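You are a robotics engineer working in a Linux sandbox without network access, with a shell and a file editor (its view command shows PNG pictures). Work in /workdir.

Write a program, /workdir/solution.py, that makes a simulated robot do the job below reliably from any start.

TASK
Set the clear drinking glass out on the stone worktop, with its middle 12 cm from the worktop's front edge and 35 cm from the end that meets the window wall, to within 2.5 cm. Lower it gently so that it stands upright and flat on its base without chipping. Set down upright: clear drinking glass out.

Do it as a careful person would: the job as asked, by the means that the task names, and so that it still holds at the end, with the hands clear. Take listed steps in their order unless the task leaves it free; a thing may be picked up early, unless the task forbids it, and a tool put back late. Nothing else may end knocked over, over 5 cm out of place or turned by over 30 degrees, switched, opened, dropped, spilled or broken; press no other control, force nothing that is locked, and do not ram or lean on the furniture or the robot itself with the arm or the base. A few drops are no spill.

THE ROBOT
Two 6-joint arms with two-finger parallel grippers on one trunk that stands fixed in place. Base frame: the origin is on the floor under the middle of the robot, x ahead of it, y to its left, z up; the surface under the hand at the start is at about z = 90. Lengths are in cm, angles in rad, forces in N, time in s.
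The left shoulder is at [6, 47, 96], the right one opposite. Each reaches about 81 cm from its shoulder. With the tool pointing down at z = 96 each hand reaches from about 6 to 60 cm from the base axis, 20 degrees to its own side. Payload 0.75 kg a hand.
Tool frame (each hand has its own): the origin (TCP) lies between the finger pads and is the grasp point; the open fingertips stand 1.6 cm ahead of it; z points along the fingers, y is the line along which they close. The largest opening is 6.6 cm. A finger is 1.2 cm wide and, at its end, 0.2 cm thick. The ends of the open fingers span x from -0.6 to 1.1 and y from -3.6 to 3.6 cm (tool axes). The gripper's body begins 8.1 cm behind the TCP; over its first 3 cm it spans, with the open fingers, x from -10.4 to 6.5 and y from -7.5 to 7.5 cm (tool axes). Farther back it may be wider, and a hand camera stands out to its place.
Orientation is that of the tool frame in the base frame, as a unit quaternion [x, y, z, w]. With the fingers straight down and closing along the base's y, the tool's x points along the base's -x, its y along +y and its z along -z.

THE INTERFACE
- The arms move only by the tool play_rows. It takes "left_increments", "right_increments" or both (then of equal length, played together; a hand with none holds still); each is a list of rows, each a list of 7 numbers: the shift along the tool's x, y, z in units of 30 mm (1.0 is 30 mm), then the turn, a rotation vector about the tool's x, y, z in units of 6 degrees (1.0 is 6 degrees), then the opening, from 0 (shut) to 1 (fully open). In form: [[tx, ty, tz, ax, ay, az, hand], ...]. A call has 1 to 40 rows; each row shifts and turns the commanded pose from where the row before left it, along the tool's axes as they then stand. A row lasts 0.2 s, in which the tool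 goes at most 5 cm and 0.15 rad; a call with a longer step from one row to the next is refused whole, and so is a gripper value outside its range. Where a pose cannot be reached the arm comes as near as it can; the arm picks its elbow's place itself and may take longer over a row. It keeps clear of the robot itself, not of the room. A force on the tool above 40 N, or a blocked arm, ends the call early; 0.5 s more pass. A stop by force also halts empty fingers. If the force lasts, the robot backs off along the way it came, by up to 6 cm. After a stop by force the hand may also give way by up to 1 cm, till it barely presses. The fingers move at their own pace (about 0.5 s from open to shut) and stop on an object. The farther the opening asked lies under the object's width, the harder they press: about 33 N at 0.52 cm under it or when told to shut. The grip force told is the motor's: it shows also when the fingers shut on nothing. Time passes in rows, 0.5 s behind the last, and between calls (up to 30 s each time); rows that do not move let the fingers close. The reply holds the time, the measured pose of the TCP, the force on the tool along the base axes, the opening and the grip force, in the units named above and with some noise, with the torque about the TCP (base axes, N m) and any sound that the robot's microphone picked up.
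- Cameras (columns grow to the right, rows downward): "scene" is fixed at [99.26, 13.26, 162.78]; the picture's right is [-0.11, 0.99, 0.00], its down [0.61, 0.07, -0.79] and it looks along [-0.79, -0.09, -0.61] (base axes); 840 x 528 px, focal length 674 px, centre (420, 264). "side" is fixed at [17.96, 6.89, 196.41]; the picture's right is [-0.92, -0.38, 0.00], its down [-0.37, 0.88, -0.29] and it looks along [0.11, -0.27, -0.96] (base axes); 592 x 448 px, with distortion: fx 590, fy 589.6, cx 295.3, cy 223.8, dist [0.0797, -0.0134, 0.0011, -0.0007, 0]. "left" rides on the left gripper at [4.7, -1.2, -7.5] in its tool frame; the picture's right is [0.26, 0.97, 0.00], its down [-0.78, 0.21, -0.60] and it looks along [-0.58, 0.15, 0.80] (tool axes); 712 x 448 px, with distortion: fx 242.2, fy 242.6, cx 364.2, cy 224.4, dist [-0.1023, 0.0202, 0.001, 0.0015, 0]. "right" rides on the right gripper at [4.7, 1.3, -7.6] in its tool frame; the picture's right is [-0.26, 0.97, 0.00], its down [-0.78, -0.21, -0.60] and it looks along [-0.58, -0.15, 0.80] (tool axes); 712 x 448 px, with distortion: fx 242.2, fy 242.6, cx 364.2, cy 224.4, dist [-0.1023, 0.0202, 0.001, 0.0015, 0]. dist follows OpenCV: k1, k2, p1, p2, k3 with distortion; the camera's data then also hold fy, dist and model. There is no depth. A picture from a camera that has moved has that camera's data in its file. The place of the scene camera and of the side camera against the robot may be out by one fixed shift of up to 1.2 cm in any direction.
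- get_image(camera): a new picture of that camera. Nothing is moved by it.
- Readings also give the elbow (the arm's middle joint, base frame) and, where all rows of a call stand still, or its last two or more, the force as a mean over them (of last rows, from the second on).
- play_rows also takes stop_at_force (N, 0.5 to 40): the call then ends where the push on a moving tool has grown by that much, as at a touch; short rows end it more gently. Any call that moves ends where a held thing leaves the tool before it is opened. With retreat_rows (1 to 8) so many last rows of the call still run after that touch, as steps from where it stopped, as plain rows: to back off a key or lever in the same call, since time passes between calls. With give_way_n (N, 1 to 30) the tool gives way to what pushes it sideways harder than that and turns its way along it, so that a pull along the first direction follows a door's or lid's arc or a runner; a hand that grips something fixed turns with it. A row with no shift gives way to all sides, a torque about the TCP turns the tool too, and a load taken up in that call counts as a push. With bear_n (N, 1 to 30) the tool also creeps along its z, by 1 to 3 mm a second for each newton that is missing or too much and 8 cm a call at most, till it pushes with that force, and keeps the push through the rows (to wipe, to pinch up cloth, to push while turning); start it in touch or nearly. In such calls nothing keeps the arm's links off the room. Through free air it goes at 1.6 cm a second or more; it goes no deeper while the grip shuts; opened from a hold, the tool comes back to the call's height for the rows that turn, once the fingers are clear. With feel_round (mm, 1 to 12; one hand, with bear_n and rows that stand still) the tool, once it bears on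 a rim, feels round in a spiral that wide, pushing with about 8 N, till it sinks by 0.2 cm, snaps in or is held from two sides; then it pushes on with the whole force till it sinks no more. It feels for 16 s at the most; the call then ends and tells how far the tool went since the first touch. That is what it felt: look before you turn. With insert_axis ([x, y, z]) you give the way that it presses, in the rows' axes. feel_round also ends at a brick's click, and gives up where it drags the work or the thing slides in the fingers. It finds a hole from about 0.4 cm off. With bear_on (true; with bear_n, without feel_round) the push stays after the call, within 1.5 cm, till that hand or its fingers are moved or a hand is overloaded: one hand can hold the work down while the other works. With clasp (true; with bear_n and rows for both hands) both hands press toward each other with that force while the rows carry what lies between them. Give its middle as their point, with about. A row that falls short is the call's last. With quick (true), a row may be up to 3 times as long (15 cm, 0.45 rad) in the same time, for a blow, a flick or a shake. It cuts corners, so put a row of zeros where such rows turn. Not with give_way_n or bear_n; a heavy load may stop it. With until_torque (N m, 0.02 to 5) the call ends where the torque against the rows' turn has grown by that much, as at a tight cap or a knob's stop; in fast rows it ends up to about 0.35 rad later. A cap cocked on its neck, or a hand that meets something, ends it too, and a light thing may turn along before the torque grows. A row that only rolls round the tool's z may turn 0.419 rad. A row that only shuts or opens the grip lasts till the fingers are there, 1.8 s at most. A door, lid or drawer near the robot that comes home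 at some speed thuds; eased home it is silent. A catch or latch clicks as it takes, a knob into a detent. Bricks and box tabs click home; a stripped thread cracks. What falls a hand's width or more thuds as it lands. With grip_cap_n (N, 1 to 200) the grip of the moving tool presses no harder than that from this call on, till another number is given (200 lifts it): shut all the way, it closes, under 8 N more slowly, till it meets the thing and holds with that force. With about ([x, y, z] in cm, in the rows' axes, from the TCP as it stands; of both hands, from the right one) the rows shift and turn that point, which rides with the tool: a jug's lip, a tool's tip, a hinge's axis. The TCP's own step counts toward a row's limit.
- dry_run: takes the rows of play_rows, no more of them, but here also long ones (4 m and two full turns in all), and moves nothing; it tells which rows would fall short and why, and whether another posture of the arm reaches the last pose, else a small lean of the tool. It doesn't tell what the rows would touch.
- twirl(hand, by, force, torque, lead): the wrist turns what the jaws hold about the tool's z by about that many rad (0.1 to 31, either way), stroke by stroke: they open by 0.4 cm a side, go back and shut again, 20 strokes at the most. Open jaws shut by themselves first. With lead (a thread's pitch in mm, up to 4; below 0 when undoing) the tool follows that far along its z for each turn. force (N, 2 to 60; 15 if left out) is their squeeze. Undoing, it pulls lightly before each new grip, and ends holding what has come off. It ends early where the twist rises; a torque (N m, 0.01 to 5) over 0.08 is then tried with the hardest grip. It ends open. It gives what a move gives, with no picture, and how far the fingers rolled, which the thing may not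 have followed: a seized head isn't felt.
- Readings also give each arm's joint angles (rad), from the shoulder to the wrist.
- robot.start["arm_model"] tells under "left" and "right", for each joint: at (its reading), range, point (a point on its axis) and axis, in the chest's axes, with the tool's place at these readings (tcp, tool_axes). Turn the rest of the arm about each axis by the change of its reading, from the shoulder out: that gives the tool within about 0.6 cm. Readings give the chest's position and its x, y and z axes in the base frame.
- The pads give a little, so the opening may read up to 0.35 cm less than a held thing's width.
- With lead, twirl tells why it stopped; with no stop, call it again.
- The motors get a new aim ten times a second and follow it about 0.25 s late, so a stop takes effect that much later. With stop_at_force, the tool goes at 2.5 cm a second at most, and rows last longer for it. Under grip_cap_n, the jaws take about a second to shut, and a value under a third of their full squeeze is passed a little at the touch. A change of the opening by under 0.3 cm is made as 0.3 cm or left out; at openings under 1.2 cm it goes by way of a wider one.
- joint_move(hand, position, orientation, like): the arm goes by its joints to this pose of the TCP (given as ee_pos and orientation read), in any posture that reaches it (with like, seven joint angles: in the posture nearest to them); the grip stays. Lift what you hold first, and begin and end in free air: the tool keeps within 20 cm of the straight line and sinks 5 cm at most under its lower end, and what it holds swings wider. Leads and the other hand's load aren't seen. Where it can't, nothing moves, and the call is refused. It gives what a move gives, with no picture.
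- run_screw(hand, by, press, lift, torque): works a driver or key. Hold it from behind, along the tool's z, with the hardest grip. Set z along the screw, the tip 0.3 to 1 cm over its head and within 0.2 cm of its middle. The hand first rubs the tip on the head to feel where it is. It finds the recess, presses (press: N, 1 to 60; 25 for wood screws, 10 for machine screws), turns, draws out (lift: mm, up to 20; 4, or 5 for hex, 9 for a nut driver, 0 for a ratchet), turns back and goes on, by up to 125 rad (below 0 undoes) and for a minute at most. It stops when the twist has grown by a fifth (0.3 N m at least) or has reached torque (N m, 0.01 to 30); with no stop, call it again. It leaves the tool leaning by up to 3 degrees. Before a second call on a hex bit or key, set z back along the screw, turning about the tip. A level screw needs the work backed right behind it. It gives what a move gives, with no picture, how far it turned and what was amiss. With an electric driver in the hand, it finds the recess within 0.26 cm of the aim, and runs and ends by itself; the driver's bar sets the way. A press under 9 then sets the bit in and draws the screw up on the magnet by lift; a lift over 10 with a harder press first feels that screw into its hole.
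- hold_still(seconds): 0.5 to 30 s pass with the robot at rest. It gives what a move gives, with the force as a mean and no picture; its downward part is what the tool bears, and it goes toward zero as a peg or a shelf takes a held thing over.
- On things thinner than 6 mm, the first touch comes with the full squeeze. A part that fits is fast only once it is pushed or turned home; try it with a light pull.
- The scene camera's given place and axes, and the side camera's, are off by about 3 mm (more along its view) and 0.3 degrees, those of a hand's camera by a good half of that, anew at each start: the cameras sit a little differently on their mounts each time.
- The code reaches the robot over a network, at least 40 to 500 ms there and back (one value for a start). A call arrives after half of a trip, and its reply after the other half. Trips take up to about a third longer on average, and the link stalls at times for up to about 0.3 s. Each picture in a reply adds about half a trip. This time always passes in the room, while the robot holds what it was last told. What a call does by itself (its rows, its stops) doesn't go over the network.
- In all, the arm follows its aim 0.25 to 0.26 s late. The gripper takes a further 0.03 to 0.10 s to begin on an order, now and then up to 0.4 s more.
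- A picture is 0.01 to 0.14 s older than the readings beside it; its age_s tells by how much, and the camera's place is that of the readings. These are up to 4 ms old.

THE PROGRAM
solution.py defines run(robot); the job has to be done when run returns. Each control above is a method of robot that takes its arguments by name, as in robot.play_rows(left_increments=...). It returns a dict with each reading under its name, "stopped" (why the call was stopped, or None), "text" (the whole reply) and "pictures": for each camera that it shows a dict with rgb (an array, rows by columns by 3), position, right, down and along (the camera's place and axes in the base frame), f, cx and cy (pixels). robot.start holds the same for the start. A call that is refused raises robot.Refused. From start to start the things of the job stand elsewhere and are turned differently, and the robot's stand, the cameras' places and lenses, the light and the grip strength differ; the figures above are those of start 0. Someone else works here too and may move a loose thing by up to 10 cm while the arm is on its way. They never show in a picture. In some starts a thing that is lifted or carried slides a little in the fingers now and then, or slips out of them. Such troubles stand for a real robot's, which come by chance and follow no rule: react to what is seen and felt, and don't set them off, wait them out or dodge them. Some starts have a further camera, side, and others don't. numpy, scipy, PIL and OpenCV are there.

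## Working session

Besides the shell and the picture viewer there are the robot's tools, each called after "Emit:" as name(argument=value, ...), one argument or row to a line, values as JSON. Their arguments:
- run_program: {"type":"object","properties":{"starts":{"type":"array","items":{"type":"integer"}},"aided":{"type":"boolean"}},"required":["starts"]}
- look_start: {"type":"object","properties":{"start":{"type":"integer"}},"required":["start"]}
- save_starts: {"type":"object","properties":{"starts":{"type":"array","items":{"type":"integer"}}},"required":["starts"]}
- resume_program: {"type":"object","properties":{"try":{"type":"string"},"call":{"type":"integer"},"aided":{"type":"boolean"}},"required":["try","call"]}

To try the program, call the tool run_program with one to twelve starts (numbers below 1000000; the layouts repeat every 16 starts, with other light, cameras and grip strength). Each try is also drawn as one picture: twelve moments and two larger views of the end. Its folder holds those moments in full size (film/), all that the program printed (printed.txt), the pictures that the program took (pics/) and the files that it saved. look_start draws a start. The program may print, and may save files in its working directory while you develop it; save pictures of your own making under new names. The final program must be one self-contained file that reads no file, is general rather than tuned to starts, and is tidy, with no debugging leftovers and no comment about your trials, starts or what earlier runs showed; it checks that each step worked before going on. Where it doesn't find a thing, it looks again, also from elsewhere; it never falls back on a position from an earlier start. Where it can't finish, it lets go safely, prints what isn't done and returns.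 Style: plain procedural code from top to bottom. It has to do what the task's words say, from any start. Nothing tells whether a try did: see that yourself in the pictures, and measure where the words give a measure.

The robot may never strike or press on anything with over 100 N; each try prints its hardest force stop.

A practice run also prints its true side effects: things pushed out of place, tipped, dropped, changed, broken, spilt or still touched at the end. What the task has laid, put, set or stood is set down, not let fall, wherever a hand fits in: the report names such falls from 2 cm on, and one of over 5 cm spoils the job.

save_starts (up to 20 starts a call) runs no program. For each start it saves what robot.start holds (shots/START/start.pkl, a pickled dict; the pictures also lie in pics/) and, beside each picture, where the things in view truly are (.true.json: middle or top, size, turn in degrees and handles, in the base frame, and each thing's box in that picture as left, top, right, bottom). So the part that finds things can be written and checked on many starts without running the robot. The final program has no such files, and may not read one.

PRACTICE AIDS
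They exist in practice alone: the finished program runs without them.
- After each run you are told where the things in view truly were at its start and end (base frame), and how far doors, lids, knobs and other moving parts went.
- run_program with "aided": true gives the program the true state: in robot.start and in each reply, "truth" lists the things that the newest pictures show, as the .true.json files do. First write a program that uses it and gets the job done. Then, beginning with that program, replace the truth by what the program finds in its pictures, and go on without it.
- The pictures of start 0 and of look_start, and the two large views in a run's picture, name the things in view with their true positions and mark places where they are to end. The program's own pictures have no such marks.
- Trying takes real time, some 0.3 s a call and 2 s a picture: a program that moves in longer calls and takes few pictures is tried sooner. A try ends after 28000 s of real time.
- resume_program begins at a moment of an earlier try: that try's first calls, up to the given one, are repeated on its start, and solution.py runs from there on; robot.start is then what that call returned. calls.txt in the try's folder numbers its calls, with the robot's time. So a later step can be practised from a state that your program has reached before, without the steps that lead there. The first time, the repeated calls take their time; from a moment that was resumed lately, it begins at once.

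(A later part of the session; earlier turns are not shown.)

```bash
cd /workdir; mkdir -p dev; cat > dev/mont.py <<'E'
import sys,cv2,numpy as np
def mont(files,out,cols=3,w=640,labels=None):
    ims=[]
    for i,f in enumerate(files):
        im=cv2.imread(f) if isinstance(f,str) else f
        if im is None: im=np.zeros((400,640,3),np.uint8)
        im=cv2.resize(im,(w,int(im.shape[0]*w/im.shape[1])),interpolation=cv2.INTER_AREA if w<im.shape[1] else cv2.INTER_CUBIC)
        if labels: cv2.putText(im,str(labels[i]),(5,20),0,0.7,(0,0,255),2)
        ims.append(im)
    h=max(i.shape[0] for i in ims)
    ims=[np.vstack([i,np.zeros((h-i.shape[0],w,3),np.uint8)]) for i in ims]
    while len(ims)%cols: ims.append(np.zeros_like(ims[0]))
    cv2.imwrite(out,np.vstack([np.hstack(ims[i:i+cols]) for i in range(0,len(ims),cols)]))
E
python3 -c "
import sys; sys.path.insert(0,'dev')
from mont import *
r=range(1,10); mont([f'shots/{s}/pics/000_scene.png' for s in r],'dev/m1.png',labels=list(r))
r=range(10,19); mont([f'shots/{s}/pics/000_scene.png' for s in r],'dev/m2.png',labels=list(r))
r=range(1,17); mont([f'shots/{s}/pics/000_side.png' for s in r],'dev/m3.png',cols=4,w=480,labels=list(r))
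"
python3 -c "
import json
for s in range(16):
    t=json.load(open(f'shots/{s}/pics/000_scene.true.json'))
    print(s,[(o['name'],o.get('centre',o.get('top')),o.get('size') if 'work' in o['name'] else '', o.get('yaw') if 'work' in o['name'] else '') for o in t['things'] if 'knob' not in o['name']], [k for k in t if k!='things'])
"
```

```text
0 [('tumbler', [39.6, -11.7, 94.6], '', ''), ('front worktop', [38.5, 35.0, 90.0], [130.0, 23.0], -90.0), ('golden pancake', [74.9, 60.9, 96.0], '', ''), ('serving plate', [65.8, 19.5, 93.0], '', ''), ('top kitchen unit drawer', [49.7, 15.8, 77.8], '', ''), ('frying pan', [84.2, 59.3, 97.7], '', ''), ('small dark pancake', [59.2, -27.8, 92.9], '', ''), ('strawberry', [62.0, -48.7, 93.3], '', '')] ['time_s']
1 [('tumbler', [49.0, -12.8, 94.6], '', ''), ('front worktop', [43.5, 35.0, 90.0], [130.0, 23.0], -90.0), ('strawberry', [67.0, -48.7, 93.3], '', ''), ('oven temperature dial', [28.7, 56.5, 80.6], '', ''), ('small dark pancake', [64.2, -27.8, 92.9], '', ''), ('strawberry', [67.8, -45.5, 93.0], '', ''), ('strawberry', [69.2, -43.4, 93.7], '', ''), ('strawberry', [70.7, -46.9, 95.6], '', ''), ('bowl of strawberries', [70.0, -48.0, 93.4], '', ''), ('strawberry', [71.2, -51.0, 95.4], '', ''), ('strawberry', [70.3, -48.4, 92.3], '', ''), ('strawberry', [70.0, -51.4, 93.2], '', ''), ('strawberry', [72.0, -44.9, 93.0], '', ''), ('cooling rack', [70.0, -27.5, 90.8], '', '')] ['time_s']
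2 [('tumbler', [38.8, -6.6, 94.6], '', ''), ('front worktop', [38.5, 35.0, 90.0], [130.0, 23.0], -90.0), ('oven temperature dial', [23.7, 56.5, 80.6], '', ''), ('golden pancake', [74.9, 60.9, 96.0], '', ''), ('serving plate', [65.8, 19.5, 93.0], '', ''), ('top kitchen unit drawer', [49.7, 15.8, 77.8], '', ''), ('frying pan', [84.2, 59.3, 97.7], '', ''), ('small dark pancake', [59.2, -27.8, 92.9], '', '')] ['time_s']
3 [('tumbler', [35.2, -18.3, 94.6], '', ''), ('front worktop', [38.5, 30.0, 90.0], [130.0, 23.0], -90.0), ('oven temperature dial', [23.7, 51.5, 80.6], '', ''), ('small dark pancake', [59.2, -32.8, 92.9], '', ''), ('strawberry', [62.0, -53.7, 93.3], '', ''), ('strawberry', [62.8, -50.5, 93.0], '', ''), ('golden pancake', [74.9, 55.9, 96.0], '', ''), ('strawberry', [64.2, -48.4, 93.7], '', ''), ('cooling rack', [65.0, -32.5, 90.8], '', ''), ('butter pat', [58.8, -15.9, 93.2], '', ''), ('strawberry', [65.7, -51.9, 95.6], '', ''), ('bowl of strawberries', [65.0, -53.0, 93.4], '', ''), ('butter dish', [58.5, -14.5, 92.8], '', '')] ['time_s']
4 [('tumbler', [41.2, -10.0, 94.6], '', ''), ('front worktop', [43.5, 35.0, 90.0], [130.0, 23.0], -90.0), ('oven temperature dial', [28.7, 56.5, 80.6], '', ''), ('strawberry', [67.0, -48.7, 93.3], '', ''), ('small dark pancake', [64.2, -27.8, 92.9], '', ''), ('strawberry', [67.8, -45.6, 93.0], '', ''), ('strawberry', [69.2, -43.5, 93.7], '', ''), ('strawberry', [70.7, -46.9, 95.6], '', ''), ('bowl of strawberries', [70.0, -48.0, 93.4], '', ''), ('strawberry', [70.0, -51.4, 93.2], '', ''), ('strawberry', [71.2, -51.0, 95.4], '', ''), ('strawberry', [70.3, -48.4, 92.3], '', ''), ('strawberry', [72.0, -44.9, 93.0], '', '')] ['time_s']
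5 [('tumbler', [49.6, -4.7, 94.6], '', ''), ('front worktop', [48.5, 35.0, 90.0], [130.0, 23.0], -90.0), ('oven temperature dial', [33.7, 56.5, 80.6], '', ''), ('strawberry', [72.0, -48.7, 93.3], '', ''), ('small dark pancake', [69.2, -27.8, 92.9], '', ''), ('strawberry', [72.8, -45.5, 93.0], '', ''), ('strawberry', [74.2, -43.4, 93.7], '', ''), ('strawberry', [75.7, -46.9, 95.6], '', ''), ('bowl of strawberries', [75.0, -48.0, 93.4], '', ''), ('strawberry', [75.0, -51.4, 93.2], '', ''), ('strawberry', [75.3, -48.4, 92.3], '', ''), ('strawberry', [76.2, -51.0, 95.4], '', ''), ('strawberry', [77.0, -44.9, 93.0], '', ''), ('strawberry', [78.0, -48.9, 93.2], '', '')] ['time_s']
6 [('tumbler', [37.4, -7.8, 94.6], '', ''), ('front worktop', [43.5, 35.0, 90.0], [130.0, 23.0], -90.0), ('oven temperature dial', [28.7, 56.5, 80.6], '', ''), ('serving plate', [70.8, 19.5, 93.0], '', ''), ('top kitchen unit drawer', [54.7, 15.8, 77.8], '', ''), ('golden pancake', [79.9, 60.9, 96.0], '', '')] ['time_s']
7 [('tumbler', [43.4, -5.5, 94.6], '', ''), ('small dark pancake', [59.2, -27.8, 92.9], '', ''), ('strawberry', [62.0, -48.7, 93.3], '', ''), ('strawberry', [62.8, -45.5, 93.0], '', ''), ('butter pat', [58.3, -8.0, 93.2], '', ''), ('strawberry', [64.2, -43.4, 93.7], '', ''), ('butter dish', [58.5, -9.5, 92.8], '', ''), ('strawberry', [65.7, -46.9, 95.6], '', ''), ('butter pat', [58.8, -10.9, 93.2], '', ''), ('bowl of strawberries', [65.0, -48.0, 93.4], '', ''), ('strawberry', [65.3, -48.4, 92.3], '', ''), ('strawberry', [66.2, -51.0, 95.4], '', ''), ('strawberry', [65.0, -51.4, 93.2], '', ''), ('strawberry', [67.0, -44.9, 93.0], '', ''), ('cooling rack', [65.0, -27.5, 90.8], '', ''), ('top kitchen unit drawer', [49.7, 15.8, 77.8], '', '')] ['time_s']
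8 [('tumbler', [42.4, -2.8, 94.6], '', ''), ('front worktop', [38.5, 35.0, 90.0], [130.0, 23.0], -90.0), ('butter pat', [58.3, -8.1, 93.2], '', ''), ('butter dish', [58.5, -9.5, 92.8], '', ''), ('butter pat', [58.8, -11.0, 93.2], '', ''), ('top kitchen unit drawer', [49.7, 15.8, 77.8], '', ''), ('small dark pancake', [59.2, -27.8, 92.9], '', ''), ('fork', [65.0, 4.8, 92.9], '', ''), ('bamboo board', [66.2, 9.0, 90.9], '', ''), ('spoon', [65.0, 0.5, 92.7], '', ''), ('serving plate', [65.8, 19.5, 93.0], '', '')] ['time_s']
9 [('tumbler', [48.5, -2.1, 94.6], '', ''), ('front worktop', [43.5, 30.0, 90.0], [130.0, 23.0], -90.0), ('oven temperature dial', [28.7, 51.5, 80.6], '', ''), ('golden pancake', [79.9, 55.9, 96.0], '', ''), ('small dark pancake', [64.2, -32.8, 92.9], '', '')] ['time_s']
10 [('tumbler', [34.7, -5.1, 94.6], '', ''), ('front worktop', [43.5, 35.0, 90.0], [130.0, 23.0], -90.0), ('oven temperature dial', [28.7, 56.5, 80.6], '', ''), ('small dark pancake', [64.2, -27.8, 92.9], '', ''), ('serving plate', [70.8, 19.5, 93.0], '', ''), ('golden pancake', [79.9, 60.9, 96.0], '', ''), ('top kitchen unit drawer', [54.7, 15.8, 77.8], '', '')] ['time_s']
11 [('tumbler', [36.9, -2.8, 94.6], '', ''), ('front worktop', [43.5, 35.0, 90.0], [130.0, 23.0], -90.0), ('small dark pancake', [64.2, -27.8, 92.9], '', ''), ('oven temperature dial', [28.7, 56.5, 80.6], '', ''), ('strawberry', [67.0, -48.7, 93.3], '', ''), ('strawberry', [67.8, -45.5, 93.0], '', ''), ('strawberry', [69.2, -43.4, 93.7], '', ''), ('strawberry', [70.7, -46.9, 95.6], '', ''), ('bowl of strawberries', [70.0, -48.0, 93.4], '', ''), ('strawberry', [70.3, -48.4, 92.3], '', ''), ('strawberry', [71.2, -51.0, 95.4], '', ''), ('strawberry', [70.0, -51.4, 93.2], '', ''), ('cooling rack', [70.0, -27.5, 90.8], '',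 ''), ('strawberry', [72.0, -44.9, 93.0], '', ''), ('strawberry', [73.0, -48.9, 93.2], '', '')] ['time_s']
12 [('tumbler', [38.2, -2.5, 94.6], '', ''), ('front worktop', [38.5, 30.0, 90.0], [130.0, 23.0], -90.0), ('small dark pancake', [59.2, -32.8, 92.9], '', ''), ('oven temperature dial', [23.7, 51.5, 80.6], '', ''), ('cooling rack', [65.0, -32.5, 90.8], '', ''), ('butter pat', [58.8, -16.0, 93.2], '', ''), ('strawberry', [62.7, -50.6, 93.0], '', ''), ('strawberry', [62.0, -53.7, 93.3], '', ''), ('strawberry', [64.2, -48.5, 93.7], '', ''), ('butter dish', [58.5, -14.5, 92.8], '', ''), ('butter pat', [58.3, -13.1, 93.2], '', ''), ('strawberry', [65.7, -51.9, 95.6], '', ''), ('bowl of strawberries', [65.0, -53.0, 93.4], '', '')] ['time_s']
13 [('tumbler', [46.3, -1.0, 94.6], '', ''), ('front worktop', [43.5, 35.0, 90.0], [130.0, 23.0], -90.0), ('oven temperature dial', [28.7, 56.5, 80.6], '', ''), ('oven mode dial', [28.7, 90.5, 80.6], '', ''), ('golden pancake', [79.9, 60.9, 96.0], '', ''), ('small dark pancake', [64.2, -27.8, 92.9], '', '')] ['time_s']
14 [('tumbler', [46.4, -11.0, 94.6], '', ''), ('front worktop', [43.5, 35.0, 90.0], [130.0, 23.0], -90.0), ('oven temperature dial', [28.7, 56.5, 80.6], '', ''), ('small dark pancake', [64.2, -27.8, 92.9], '', ''), ('strawberry', [67.0, -48.7, 93.3], '', ''), ('strawberry', [67.8, -45.5, 93.0], '', ''), ('strawberry', [69.2, -43.4, 93.7], '', ''), ('cooling rack', [70.0, -27.5, 90.8], '', ''), ('strawberry', [70.7, -46.9, 95.6], '', ''), ('butter pat', [63.8, -10.9, 93.2], '', ''), ('bowl of strawberries', [70.0, -48.0, 93.4], '', ''), ('strawberry', [70.3, -48.4, 92.3], '', ''), ('butter dish', [63.5, -9.5, 92.8], '', ''), ('strawberry', [71.2, -51.0, 95.4], '', '')] ['time_s']
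15 [('tumbler', [39.1, -14.7, 94.6], '', ''), ('front worktop', [38.5, 35.0, 90.0], [130.0, 23.0], -90.0), ('oven temperature dial', [23.7, 56.5, 80.6], '', ''), ('golden pancake', [74.9, 60.9, 96.0], '', ''), ('serving plate', [65.8, 19.5, 93.0], '', ''), ('top kitchen unit drawer', [49.7, 15.8, 77.8], '', ''), ('frying pan', [84.2, 59.3, 97.7], '', ''), ('small dark pancake', [59.2, -27.8, 92.9], '', '')] ['time_s']
```

View /workdir/dev/m1.png

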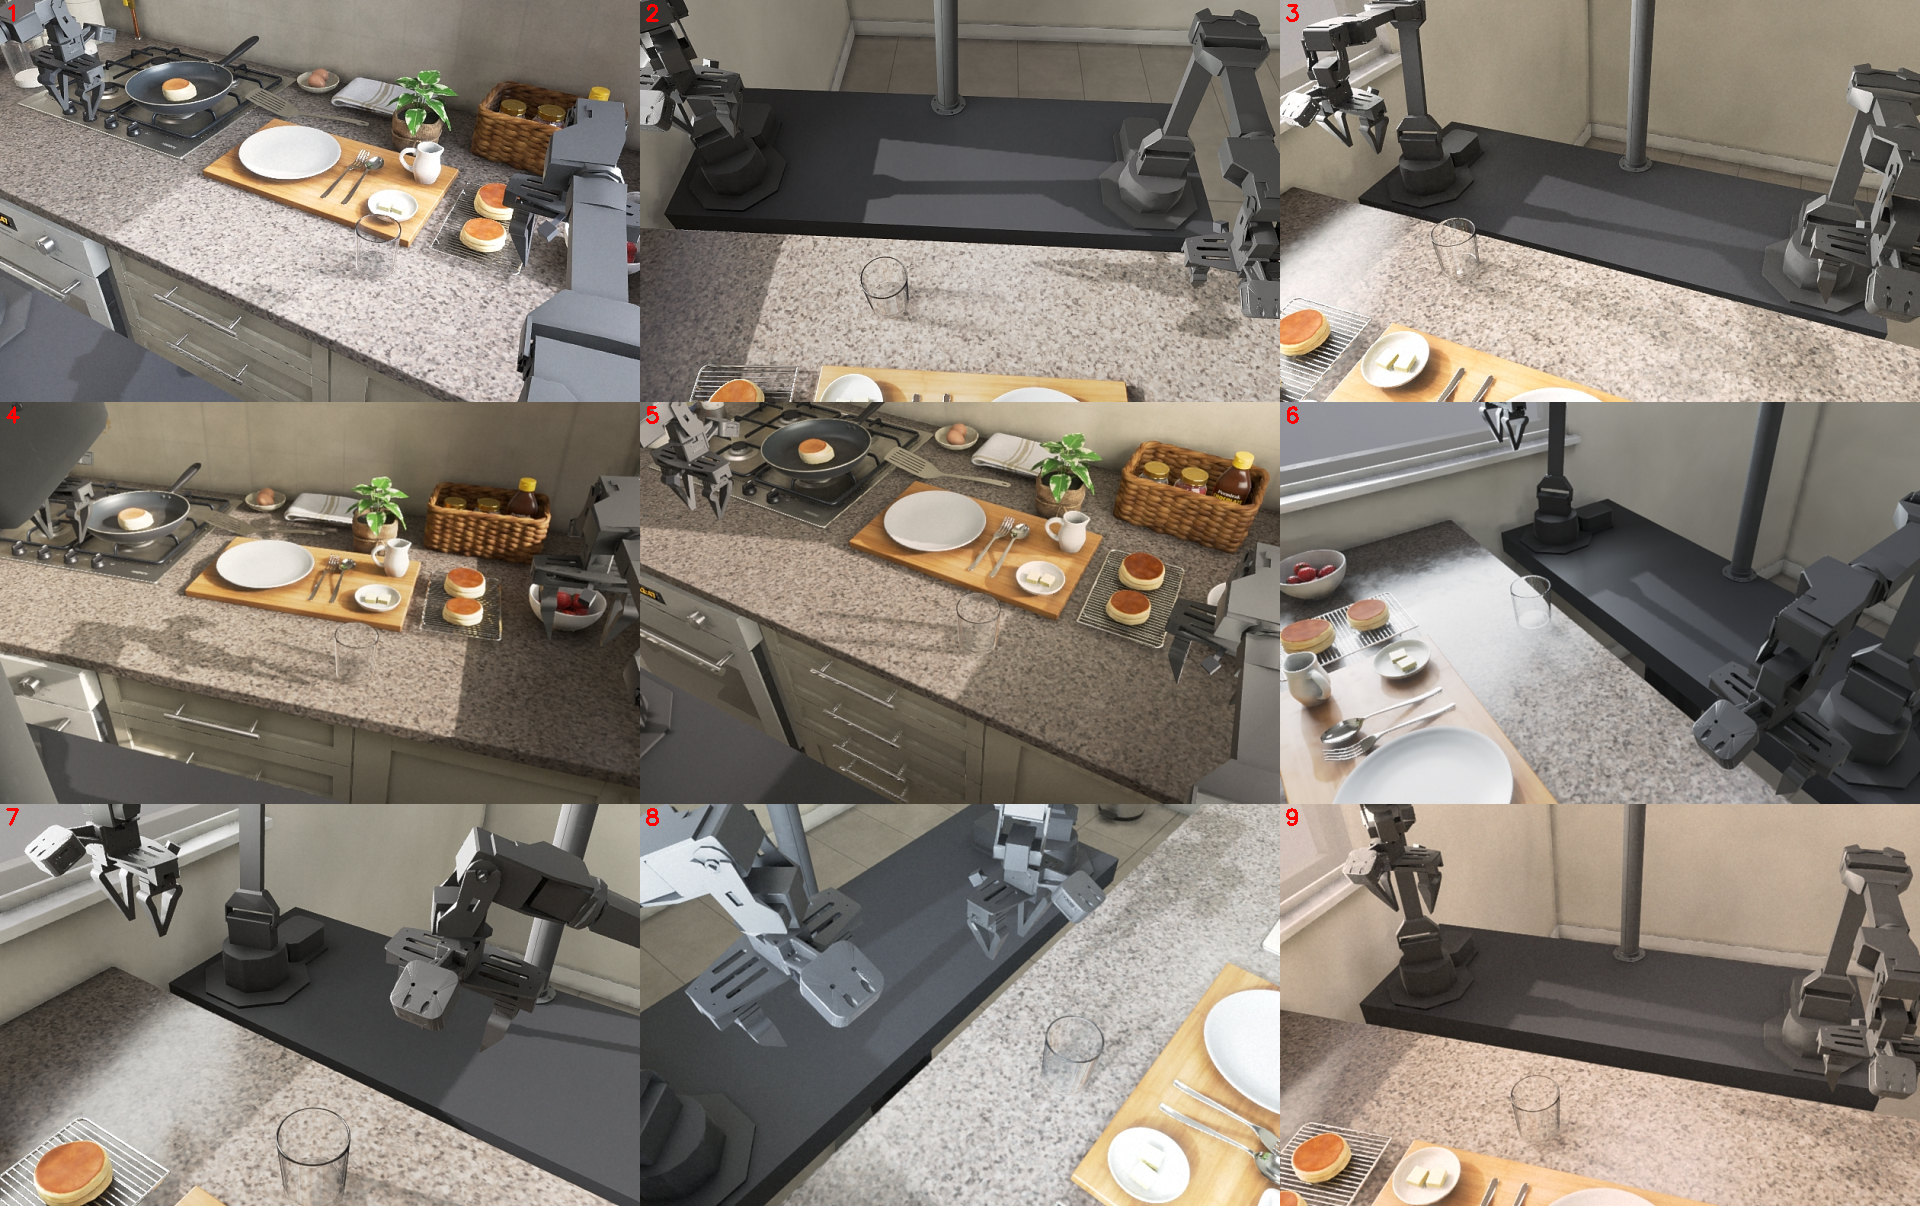

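View /workdir/dev/m2.png

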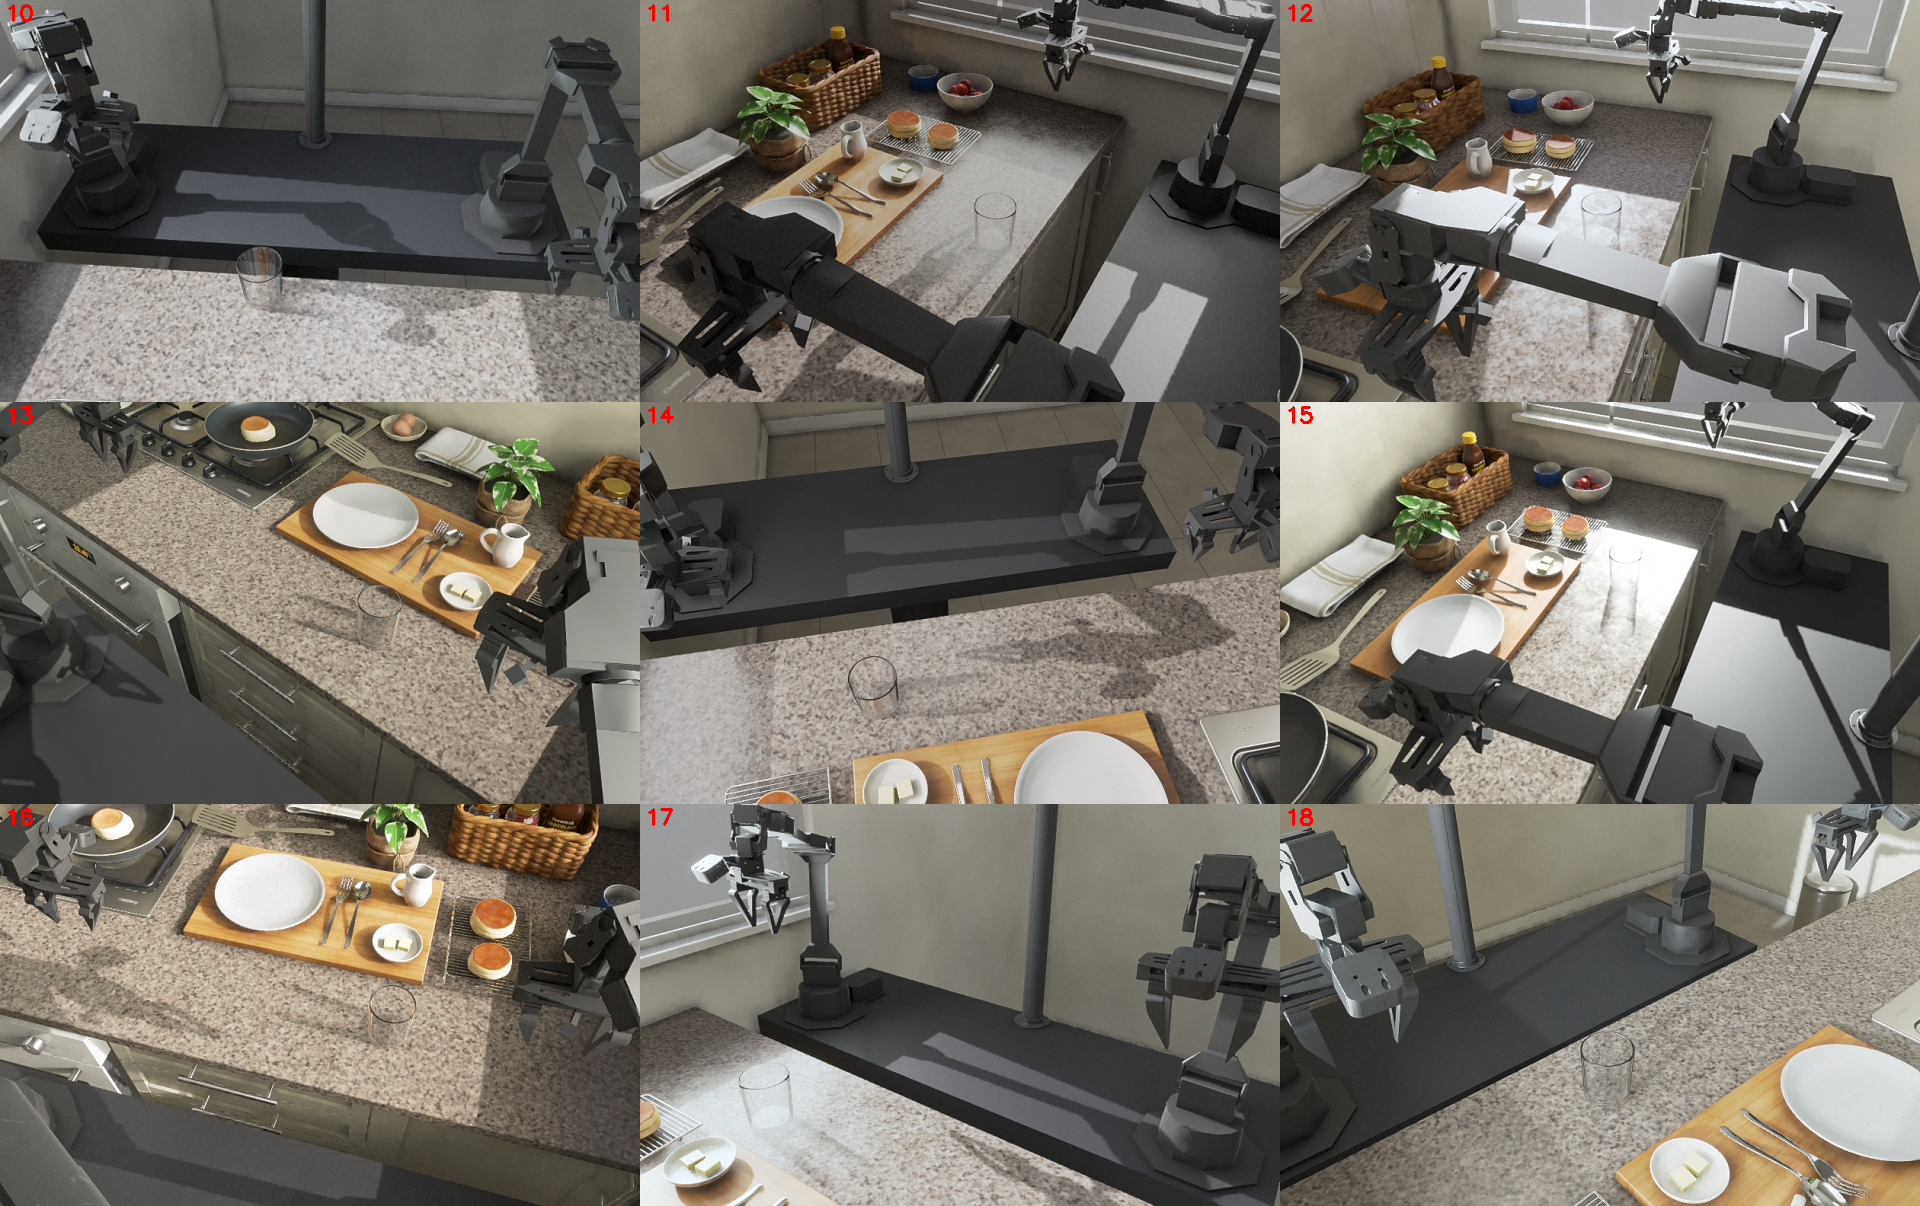

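View /workdir/dev/m3.png

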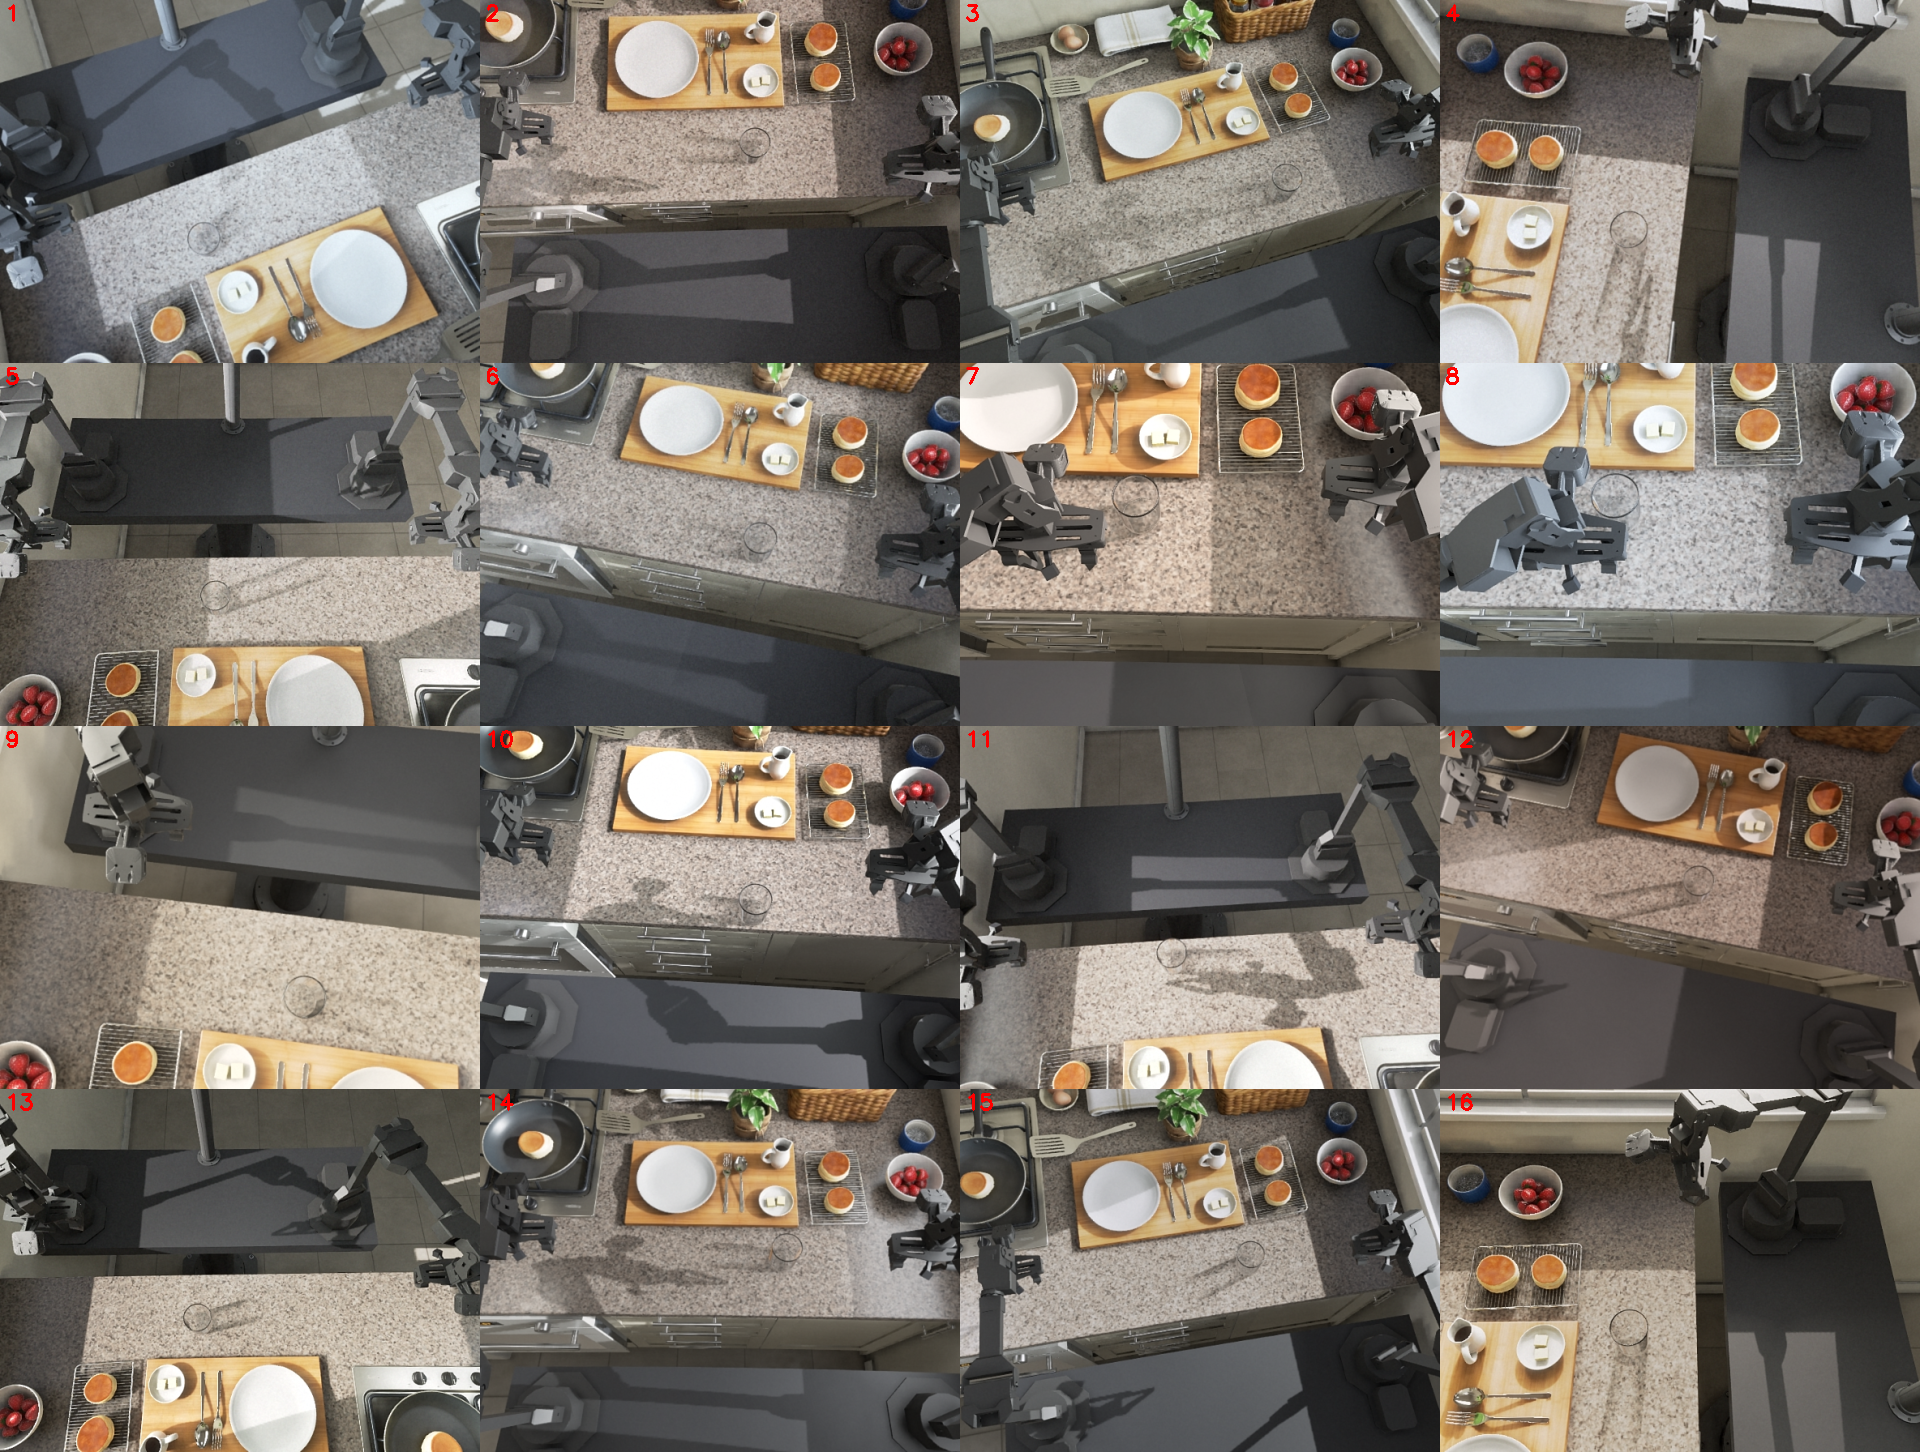

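Emit:
save_starts(
  starts=[20,21,22,23,24,25,26,27,28,29,30,31,32,33,34,35,36,37,38,39],
)

```text
shots/20: start.pkl, pics/000_scene.true.json, pics/000_right.true.json, pics/000_left.true.json, pics/000_side.true.json
shots/21: start.pkl, pics/000_scene.true.json, pics/000_right.true.json, pics/000_left.true.json, pics/000_side.true.json
shots/22: start.pkl, pics/000_scene.true.json, pics/000_right.true.json, pics/000_left.true.json, pics/000_side.true.json
shots/23: start.pkl, pics/000_scene.true.json, pics/000_right.true.json, pics/000_left.true.json, pics/000_side.true.json
shots/24: start.pkl, pics/000_scene.true.json, pics/000_right.true.json, pics/000_left.true.json, pics/000_side.true.json
shots/25: start.pkl, pics/000_scene.true.json, pics/000_right.true.json, pics/000_left.true.json, pics/000_side.true.json
shots/26: start.pkl, pics/000_scene.true.json, pics/000_right.true.json, pics/000_left.true.json, pics/000_side.true.json
shots/27: start.pkl, pics/000_scene.true.json, pics/000_right.true.json, pics/000_left.true.json, pics/000_side.true.json
shots/28: start.pkl, pics/000_scene.true.json, pics/000_right.true.json, pics/000_left.true.json, pics/000_side.true.json
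shots/29: start.pkl, pics/000_scene.true.json, pics/000_right.true.json, pics/000_left.true.json, pics/000_side.true.json
shots/30: start.pkl, pics/000_scene.true.json, pics/000_right.true.json, pics/000_left.true.json, pics/000_side.true.json
shots/31: start.pkl, pics/000_scene.true.json, pics/000_right.true.json, pics/000_left.true.json, pics/000_side.true.json
shots/32: start.pkl, pics/000_scene.true.json, pics/000_right.true.json, pics/000_left.true.json, pics/000_side.true.json
shots/33: start.pkl, pics/000_scene.true.json, pics/000_right.true.json, pics/000_left.true.json, pics/000_side.true.json
shots/34: start.pkl, pics/000_scene.true.json, pics/000_right.true.json, pics/000_left.true.json, pics/000_side.true.json
shots/35: start.pkl, pics/000_scene.true.json, pics/000_right.true.json, pics/000_left.true.json, pics/000_side.true.json
shots/36: start.pkl, pics/000_scene.true.json, pics/000_right.true.json, pics/000_left.true.json, pics/000_side.true.json
shots/37: start.pkl, pics/000_scene.true.json, pics/000_right.true.json, pics/000_left.true.json, pics/000_side.true.json
shots/38: start.pkl, pics/000_scene.true.json, pics/000_right.true.json, pics/000_left.true.json, pics/000_side.true.json
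shots/39: start.pkl, pics/000_scene.true.json, pics/000_right.true.json, pics/000_left.true.json, pics/000_side.true.json
```

Emit:
save_starts(
  starts=[40,41,42,43,44,45,46,47,48,49,50,51,52,53,54,55,56,57,58,59],
)

```text
shots/40: start.pkl, pics/000_scene.true.json, pics/000_right.true.json, pics/000_left.true.json, pics/000_side.true.json
shots/41: start.pkl, pics/000_scene.true.json, pics/000_right.true.json, pics/000_left.true.json, pics/000_side.true.json
shots/42: start.pkl, pics/000_scene.true.json, pics/000_right.true.json, pics/000_left.true.json, pics/000_side.true.json
shots/43: start.pkl, pics/000_scene.true.json, pics/000_right.true.json, pics/000_left.true.json, pics/000_side.true.json
shots/44: start.pkl, pics/000_scene.true.json, pics/000_right.true.json, pics/000_left.true.json, pics/000_side.true.json
shots/45: start.pkl, pics/000_scene.true.json, pics/000_right.true.json, pics/000_left.true.json, pics/000_side.true.json
shots/46: start.pkl, pics/000_scene.true.json, pics/000_right.true.json, pics/000_left.true.json, pics/000_side.true.json
shots/47: start.pkl, pics/000_scene.true.json, pics/000_right.true.json, pics/000_left.true.json, pics/000_side.true.json
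shots/48: start.pkl, pics/000_scene.true.json, pics/000_right.true.json, pics/000_left.true.json, pics/000_side.true.json
shots/49: start.pkl, pics/000_scene.true.json, pics/000_right.true.json, pics/000_left.true.json, pics/000_side.true.json
shots/50: start.pkl, pics/000_scene.true.json, pics/000_right.true.json, pics/000_left.true.json, pics/000_side.true.json
shots/51: start.pkl, pics/000_scene.true.json, pics/000_right.true.json, pics/000_left.true.json, pics/000_side.true.json
shots/52: start.pkl, pics/000_scene.true.json, pics/000_right.true.json, pics/000_left.true.json, pics/000_side.true.json
shots/53: start.pkl, pics/000_scene.true.json, pics/000_right.true.json, pics/000_left.true.json, pics/000_side.true.json
shots/54: start.pkl, pics/000_scene.true.json, pics/000_right.true.json, pics/000_left.true.json, pics/000_side.true.json
shots/55: start.pkl, pics/000_scene.true.json, pics/000_right.true.json, pics/000_left.true.json, pics/000_side.true.json
shots/56: start.pkl, pics/000_scene.true.json, pics/000_right.true.json, pics/000_left.true.json, pics/000_side.true.json
shots/57: start.pkl, pics/000_scene.true.json, pics/000_right.true.json, pics/000_left.true.json, pics/000_side.true.json
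shots/58: start.pkl, pics/000_scene.true.json, pics/000_right.true.json, pics/000_left.true.json, pics/000_side.true.json
shots/59: start.pkl, pics/000_scene.true.json, pics/000_right.true.json, pics/000_left.true.json, pics/000_side.true.json
```

```bash
cd /workdir; python3 -c "
import pickle,json,glob,sys,cv2,numpy as np
sys.path.insert(0,'dev')
from mont import *
for s in range(60):
    d=pickle.load(open(f'shots/{s}/start.pkl','rb'))
    t=json.load(open(f'shots/{s}/pics/000_scene.true.json'))['things']
    g=[o for o in t if o['name']=='tumbler'][0]
    if s>=20: print(s,s%16,'side' in d['pictures'],np.round(d['left_ee_pos']),np.round(d['right_ee_pos']),g['centre'][:2],g['size']==[8,7.8,9.2],d['pictures']['right']['f'],np.round(d['right_orientation'],1)[[0,2,3]].any())
ims=[]
for s,c in [(7,'scene'),(7,'left'),(8,'left'),(17,'scene'),(18,'scene'),(3,'right'),(4,'scene'),(15,'scene')]:
    t=json.load(open(f'shots/{s}/pics/000_{c}.true.json'))['things']
    b=[o for o in t if o['name']=='tumbler'][0]['box']
    im=cv2.imread(f'shots/{s}/pics/000_{c}.png')
    r=int(max(b[2]-b[0],b[3]-b[1])*1.3)
    ims.append(cv2.getRectSubPix(im,(r,r),((b[0]+b[2])/2,(b[1]+b[3])/2)))
mont(ims,'dev/m1.png',cols=4,w=380)
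"
```

```text
20 4 True [ 30.  47. 114.] [ 27. -36. 115.] [41.2, -10.0] True 242.2 False
21 5 True [ 40.  61. 106.] [ 30. -29. 116.] [49.6, -4.7] True 242.2 False
22 6 True [ 40.  47. 107.] [ 39. -39. 107.] [37.4, -7.8] True 242.2 False
23 7 True [ 40.  59. 108.] [ 34. -31. 107.] [43.4, -5.5] True 242.2 False
24 8 True [ 40.  47. 109.] [ 31. -28. 109.] [42.4, -2.8] True 242.2 False
25 9 True [ 40.  47. 110.] [ 35. -36. 111.] [48.5, -2.1] True 242.2 False
26 10 True [ 29.   1. 107.] [ 31. -29. 117.] [34.7, -5.1] True 242.2 False
27 11 True [ 40.  47. 104.] [ 29. -35. 119.] [36.9, -2.8] True 242.2 False
28 12 True [ 40.  47. 113.] [ 34. -36. 113.] [38.2, -2.5] True 242.2 False
29 13 True [ 39.  62. 106.] [ 30. -29. 116.] [46.3, -1.0] True 242.2 False
30 14 True [ 40.  47. 110.] [ 28. -37. 110.] [46.4, -11.0] True 242.2 False
31 15 True [ 40.  47. 114.] [ 34. -43. 114.] [39.1, -14.7] True 242.2 False
32 0 True [ 40.  47. 104.] [ 29. -43. 119.] [39.6, -11.7] True 242.2 False
33 1 True [ 40.  47. 113.] [ 29. -30. 113.] [49.0, -12.8] True 242.2 False
34 2 True [ 30.  47. 115.] [ 30. -37. 115.] [38.8, -6.6] True 242.2 False
35 3 True [ 40.  47. 110.] [ 32. -35. 110.] [35.2, -18.3] True 242.2 False
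36 4 True [ 29.   1. 107.] [ 33. -38. 113.] [41.2, -10.0] True 242.2 False
37 5 True [ 30.  47. 115.] [ 34. -38. 115.] [49.6, -4.7] True 242.2 False
38 6 True [ 40.  47. 104.] [ 27. -32. 118.] [37.4, -7.8] True 242.2 False
39 7 True [ 40.  47. 107.] [ 36. -36. 107.] [43.4, -5.5] True 242.2 False
40 8 True [ 30.  47. 115.] [ 29. -36. 115.] [42.4, -2.8] True 242.2 False
41 9 True [ 40.  60. 106.] [ 31. -28. 116.] [48.5, -2.1] True 242.2 False
42 10 True [ 40.  47. 104.] [ 29. -30. 117.] [34.7, -5.1] True 242.2 False
43 11 True [ 40.  47. 111.] [ 35. -44. 111.] [36.9, -2.8] True 242.2 False
44 12 True [ 40.  47. 104.] [ 32. -41. 118.] [38.2, -2.5] True 242.2 False
45 13 True [ 39.  62. 108.] [ 33. -26. 110.] [46.3, -1.0] True 242.2 False
46 14 True [ 40.  47. 111.] [ 30. -29. 111.] [46.4, -11.0] True 242.2 False
47 15 True [ 30.  47. 116.] [ 31. -37. 116.] [39.1, -14.7] True 242.2 False
48 0 True [ 30.  47. 114.] [ 26. -40. 115.] [39.6, -11.7] True 242.2 False
49 1 True [ 40.  47. 113.] [ 38. -40. 114.] [49.0, -12.8] True 242.2 False
50 2 True [ 40.  47. 113.] [ 30. -30. 113.] [38.8, -6.6] True 242.2 False
51 3 True [ 40.  47. 112.] [ 33. -49. 113.] [35.2, -18.3] True 242.2 False
52 4 True [ 40.  47. 110.] [ 37. -40. 110.] [41.2, -10.0] True 242.2 False
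53 5 True [ 40.  47. 107.] [ 42. -38. 107.] [49.6, -4.7] True 242.2 False
54 6 True [ 40.  47. 107.] [ 38. -36. 107.] [37.4, -7.8] True 242.2 False
55 7 True [ 40.  47. 113.] [ 30. -29. 114.] [43.4, -5.5] True 242.2 False
56 8 True [ 40.  47. 114.] [ 34. -29. 114.] [42.4, -2.8] True 242.2 False
57 9 True [ 40.  60. 106.] [ 37. -40. 110.] [48.5, -2.1] True 242.2 False
58 10 True [ 30.  47. 115.] [ 35. -46. 115.] [34.7, -5.1] True 242.2 False
59 11 True [ 30.  47. 116.] [ 28. -35. 117.] [36.9, -2.8] True 242.2 False
```

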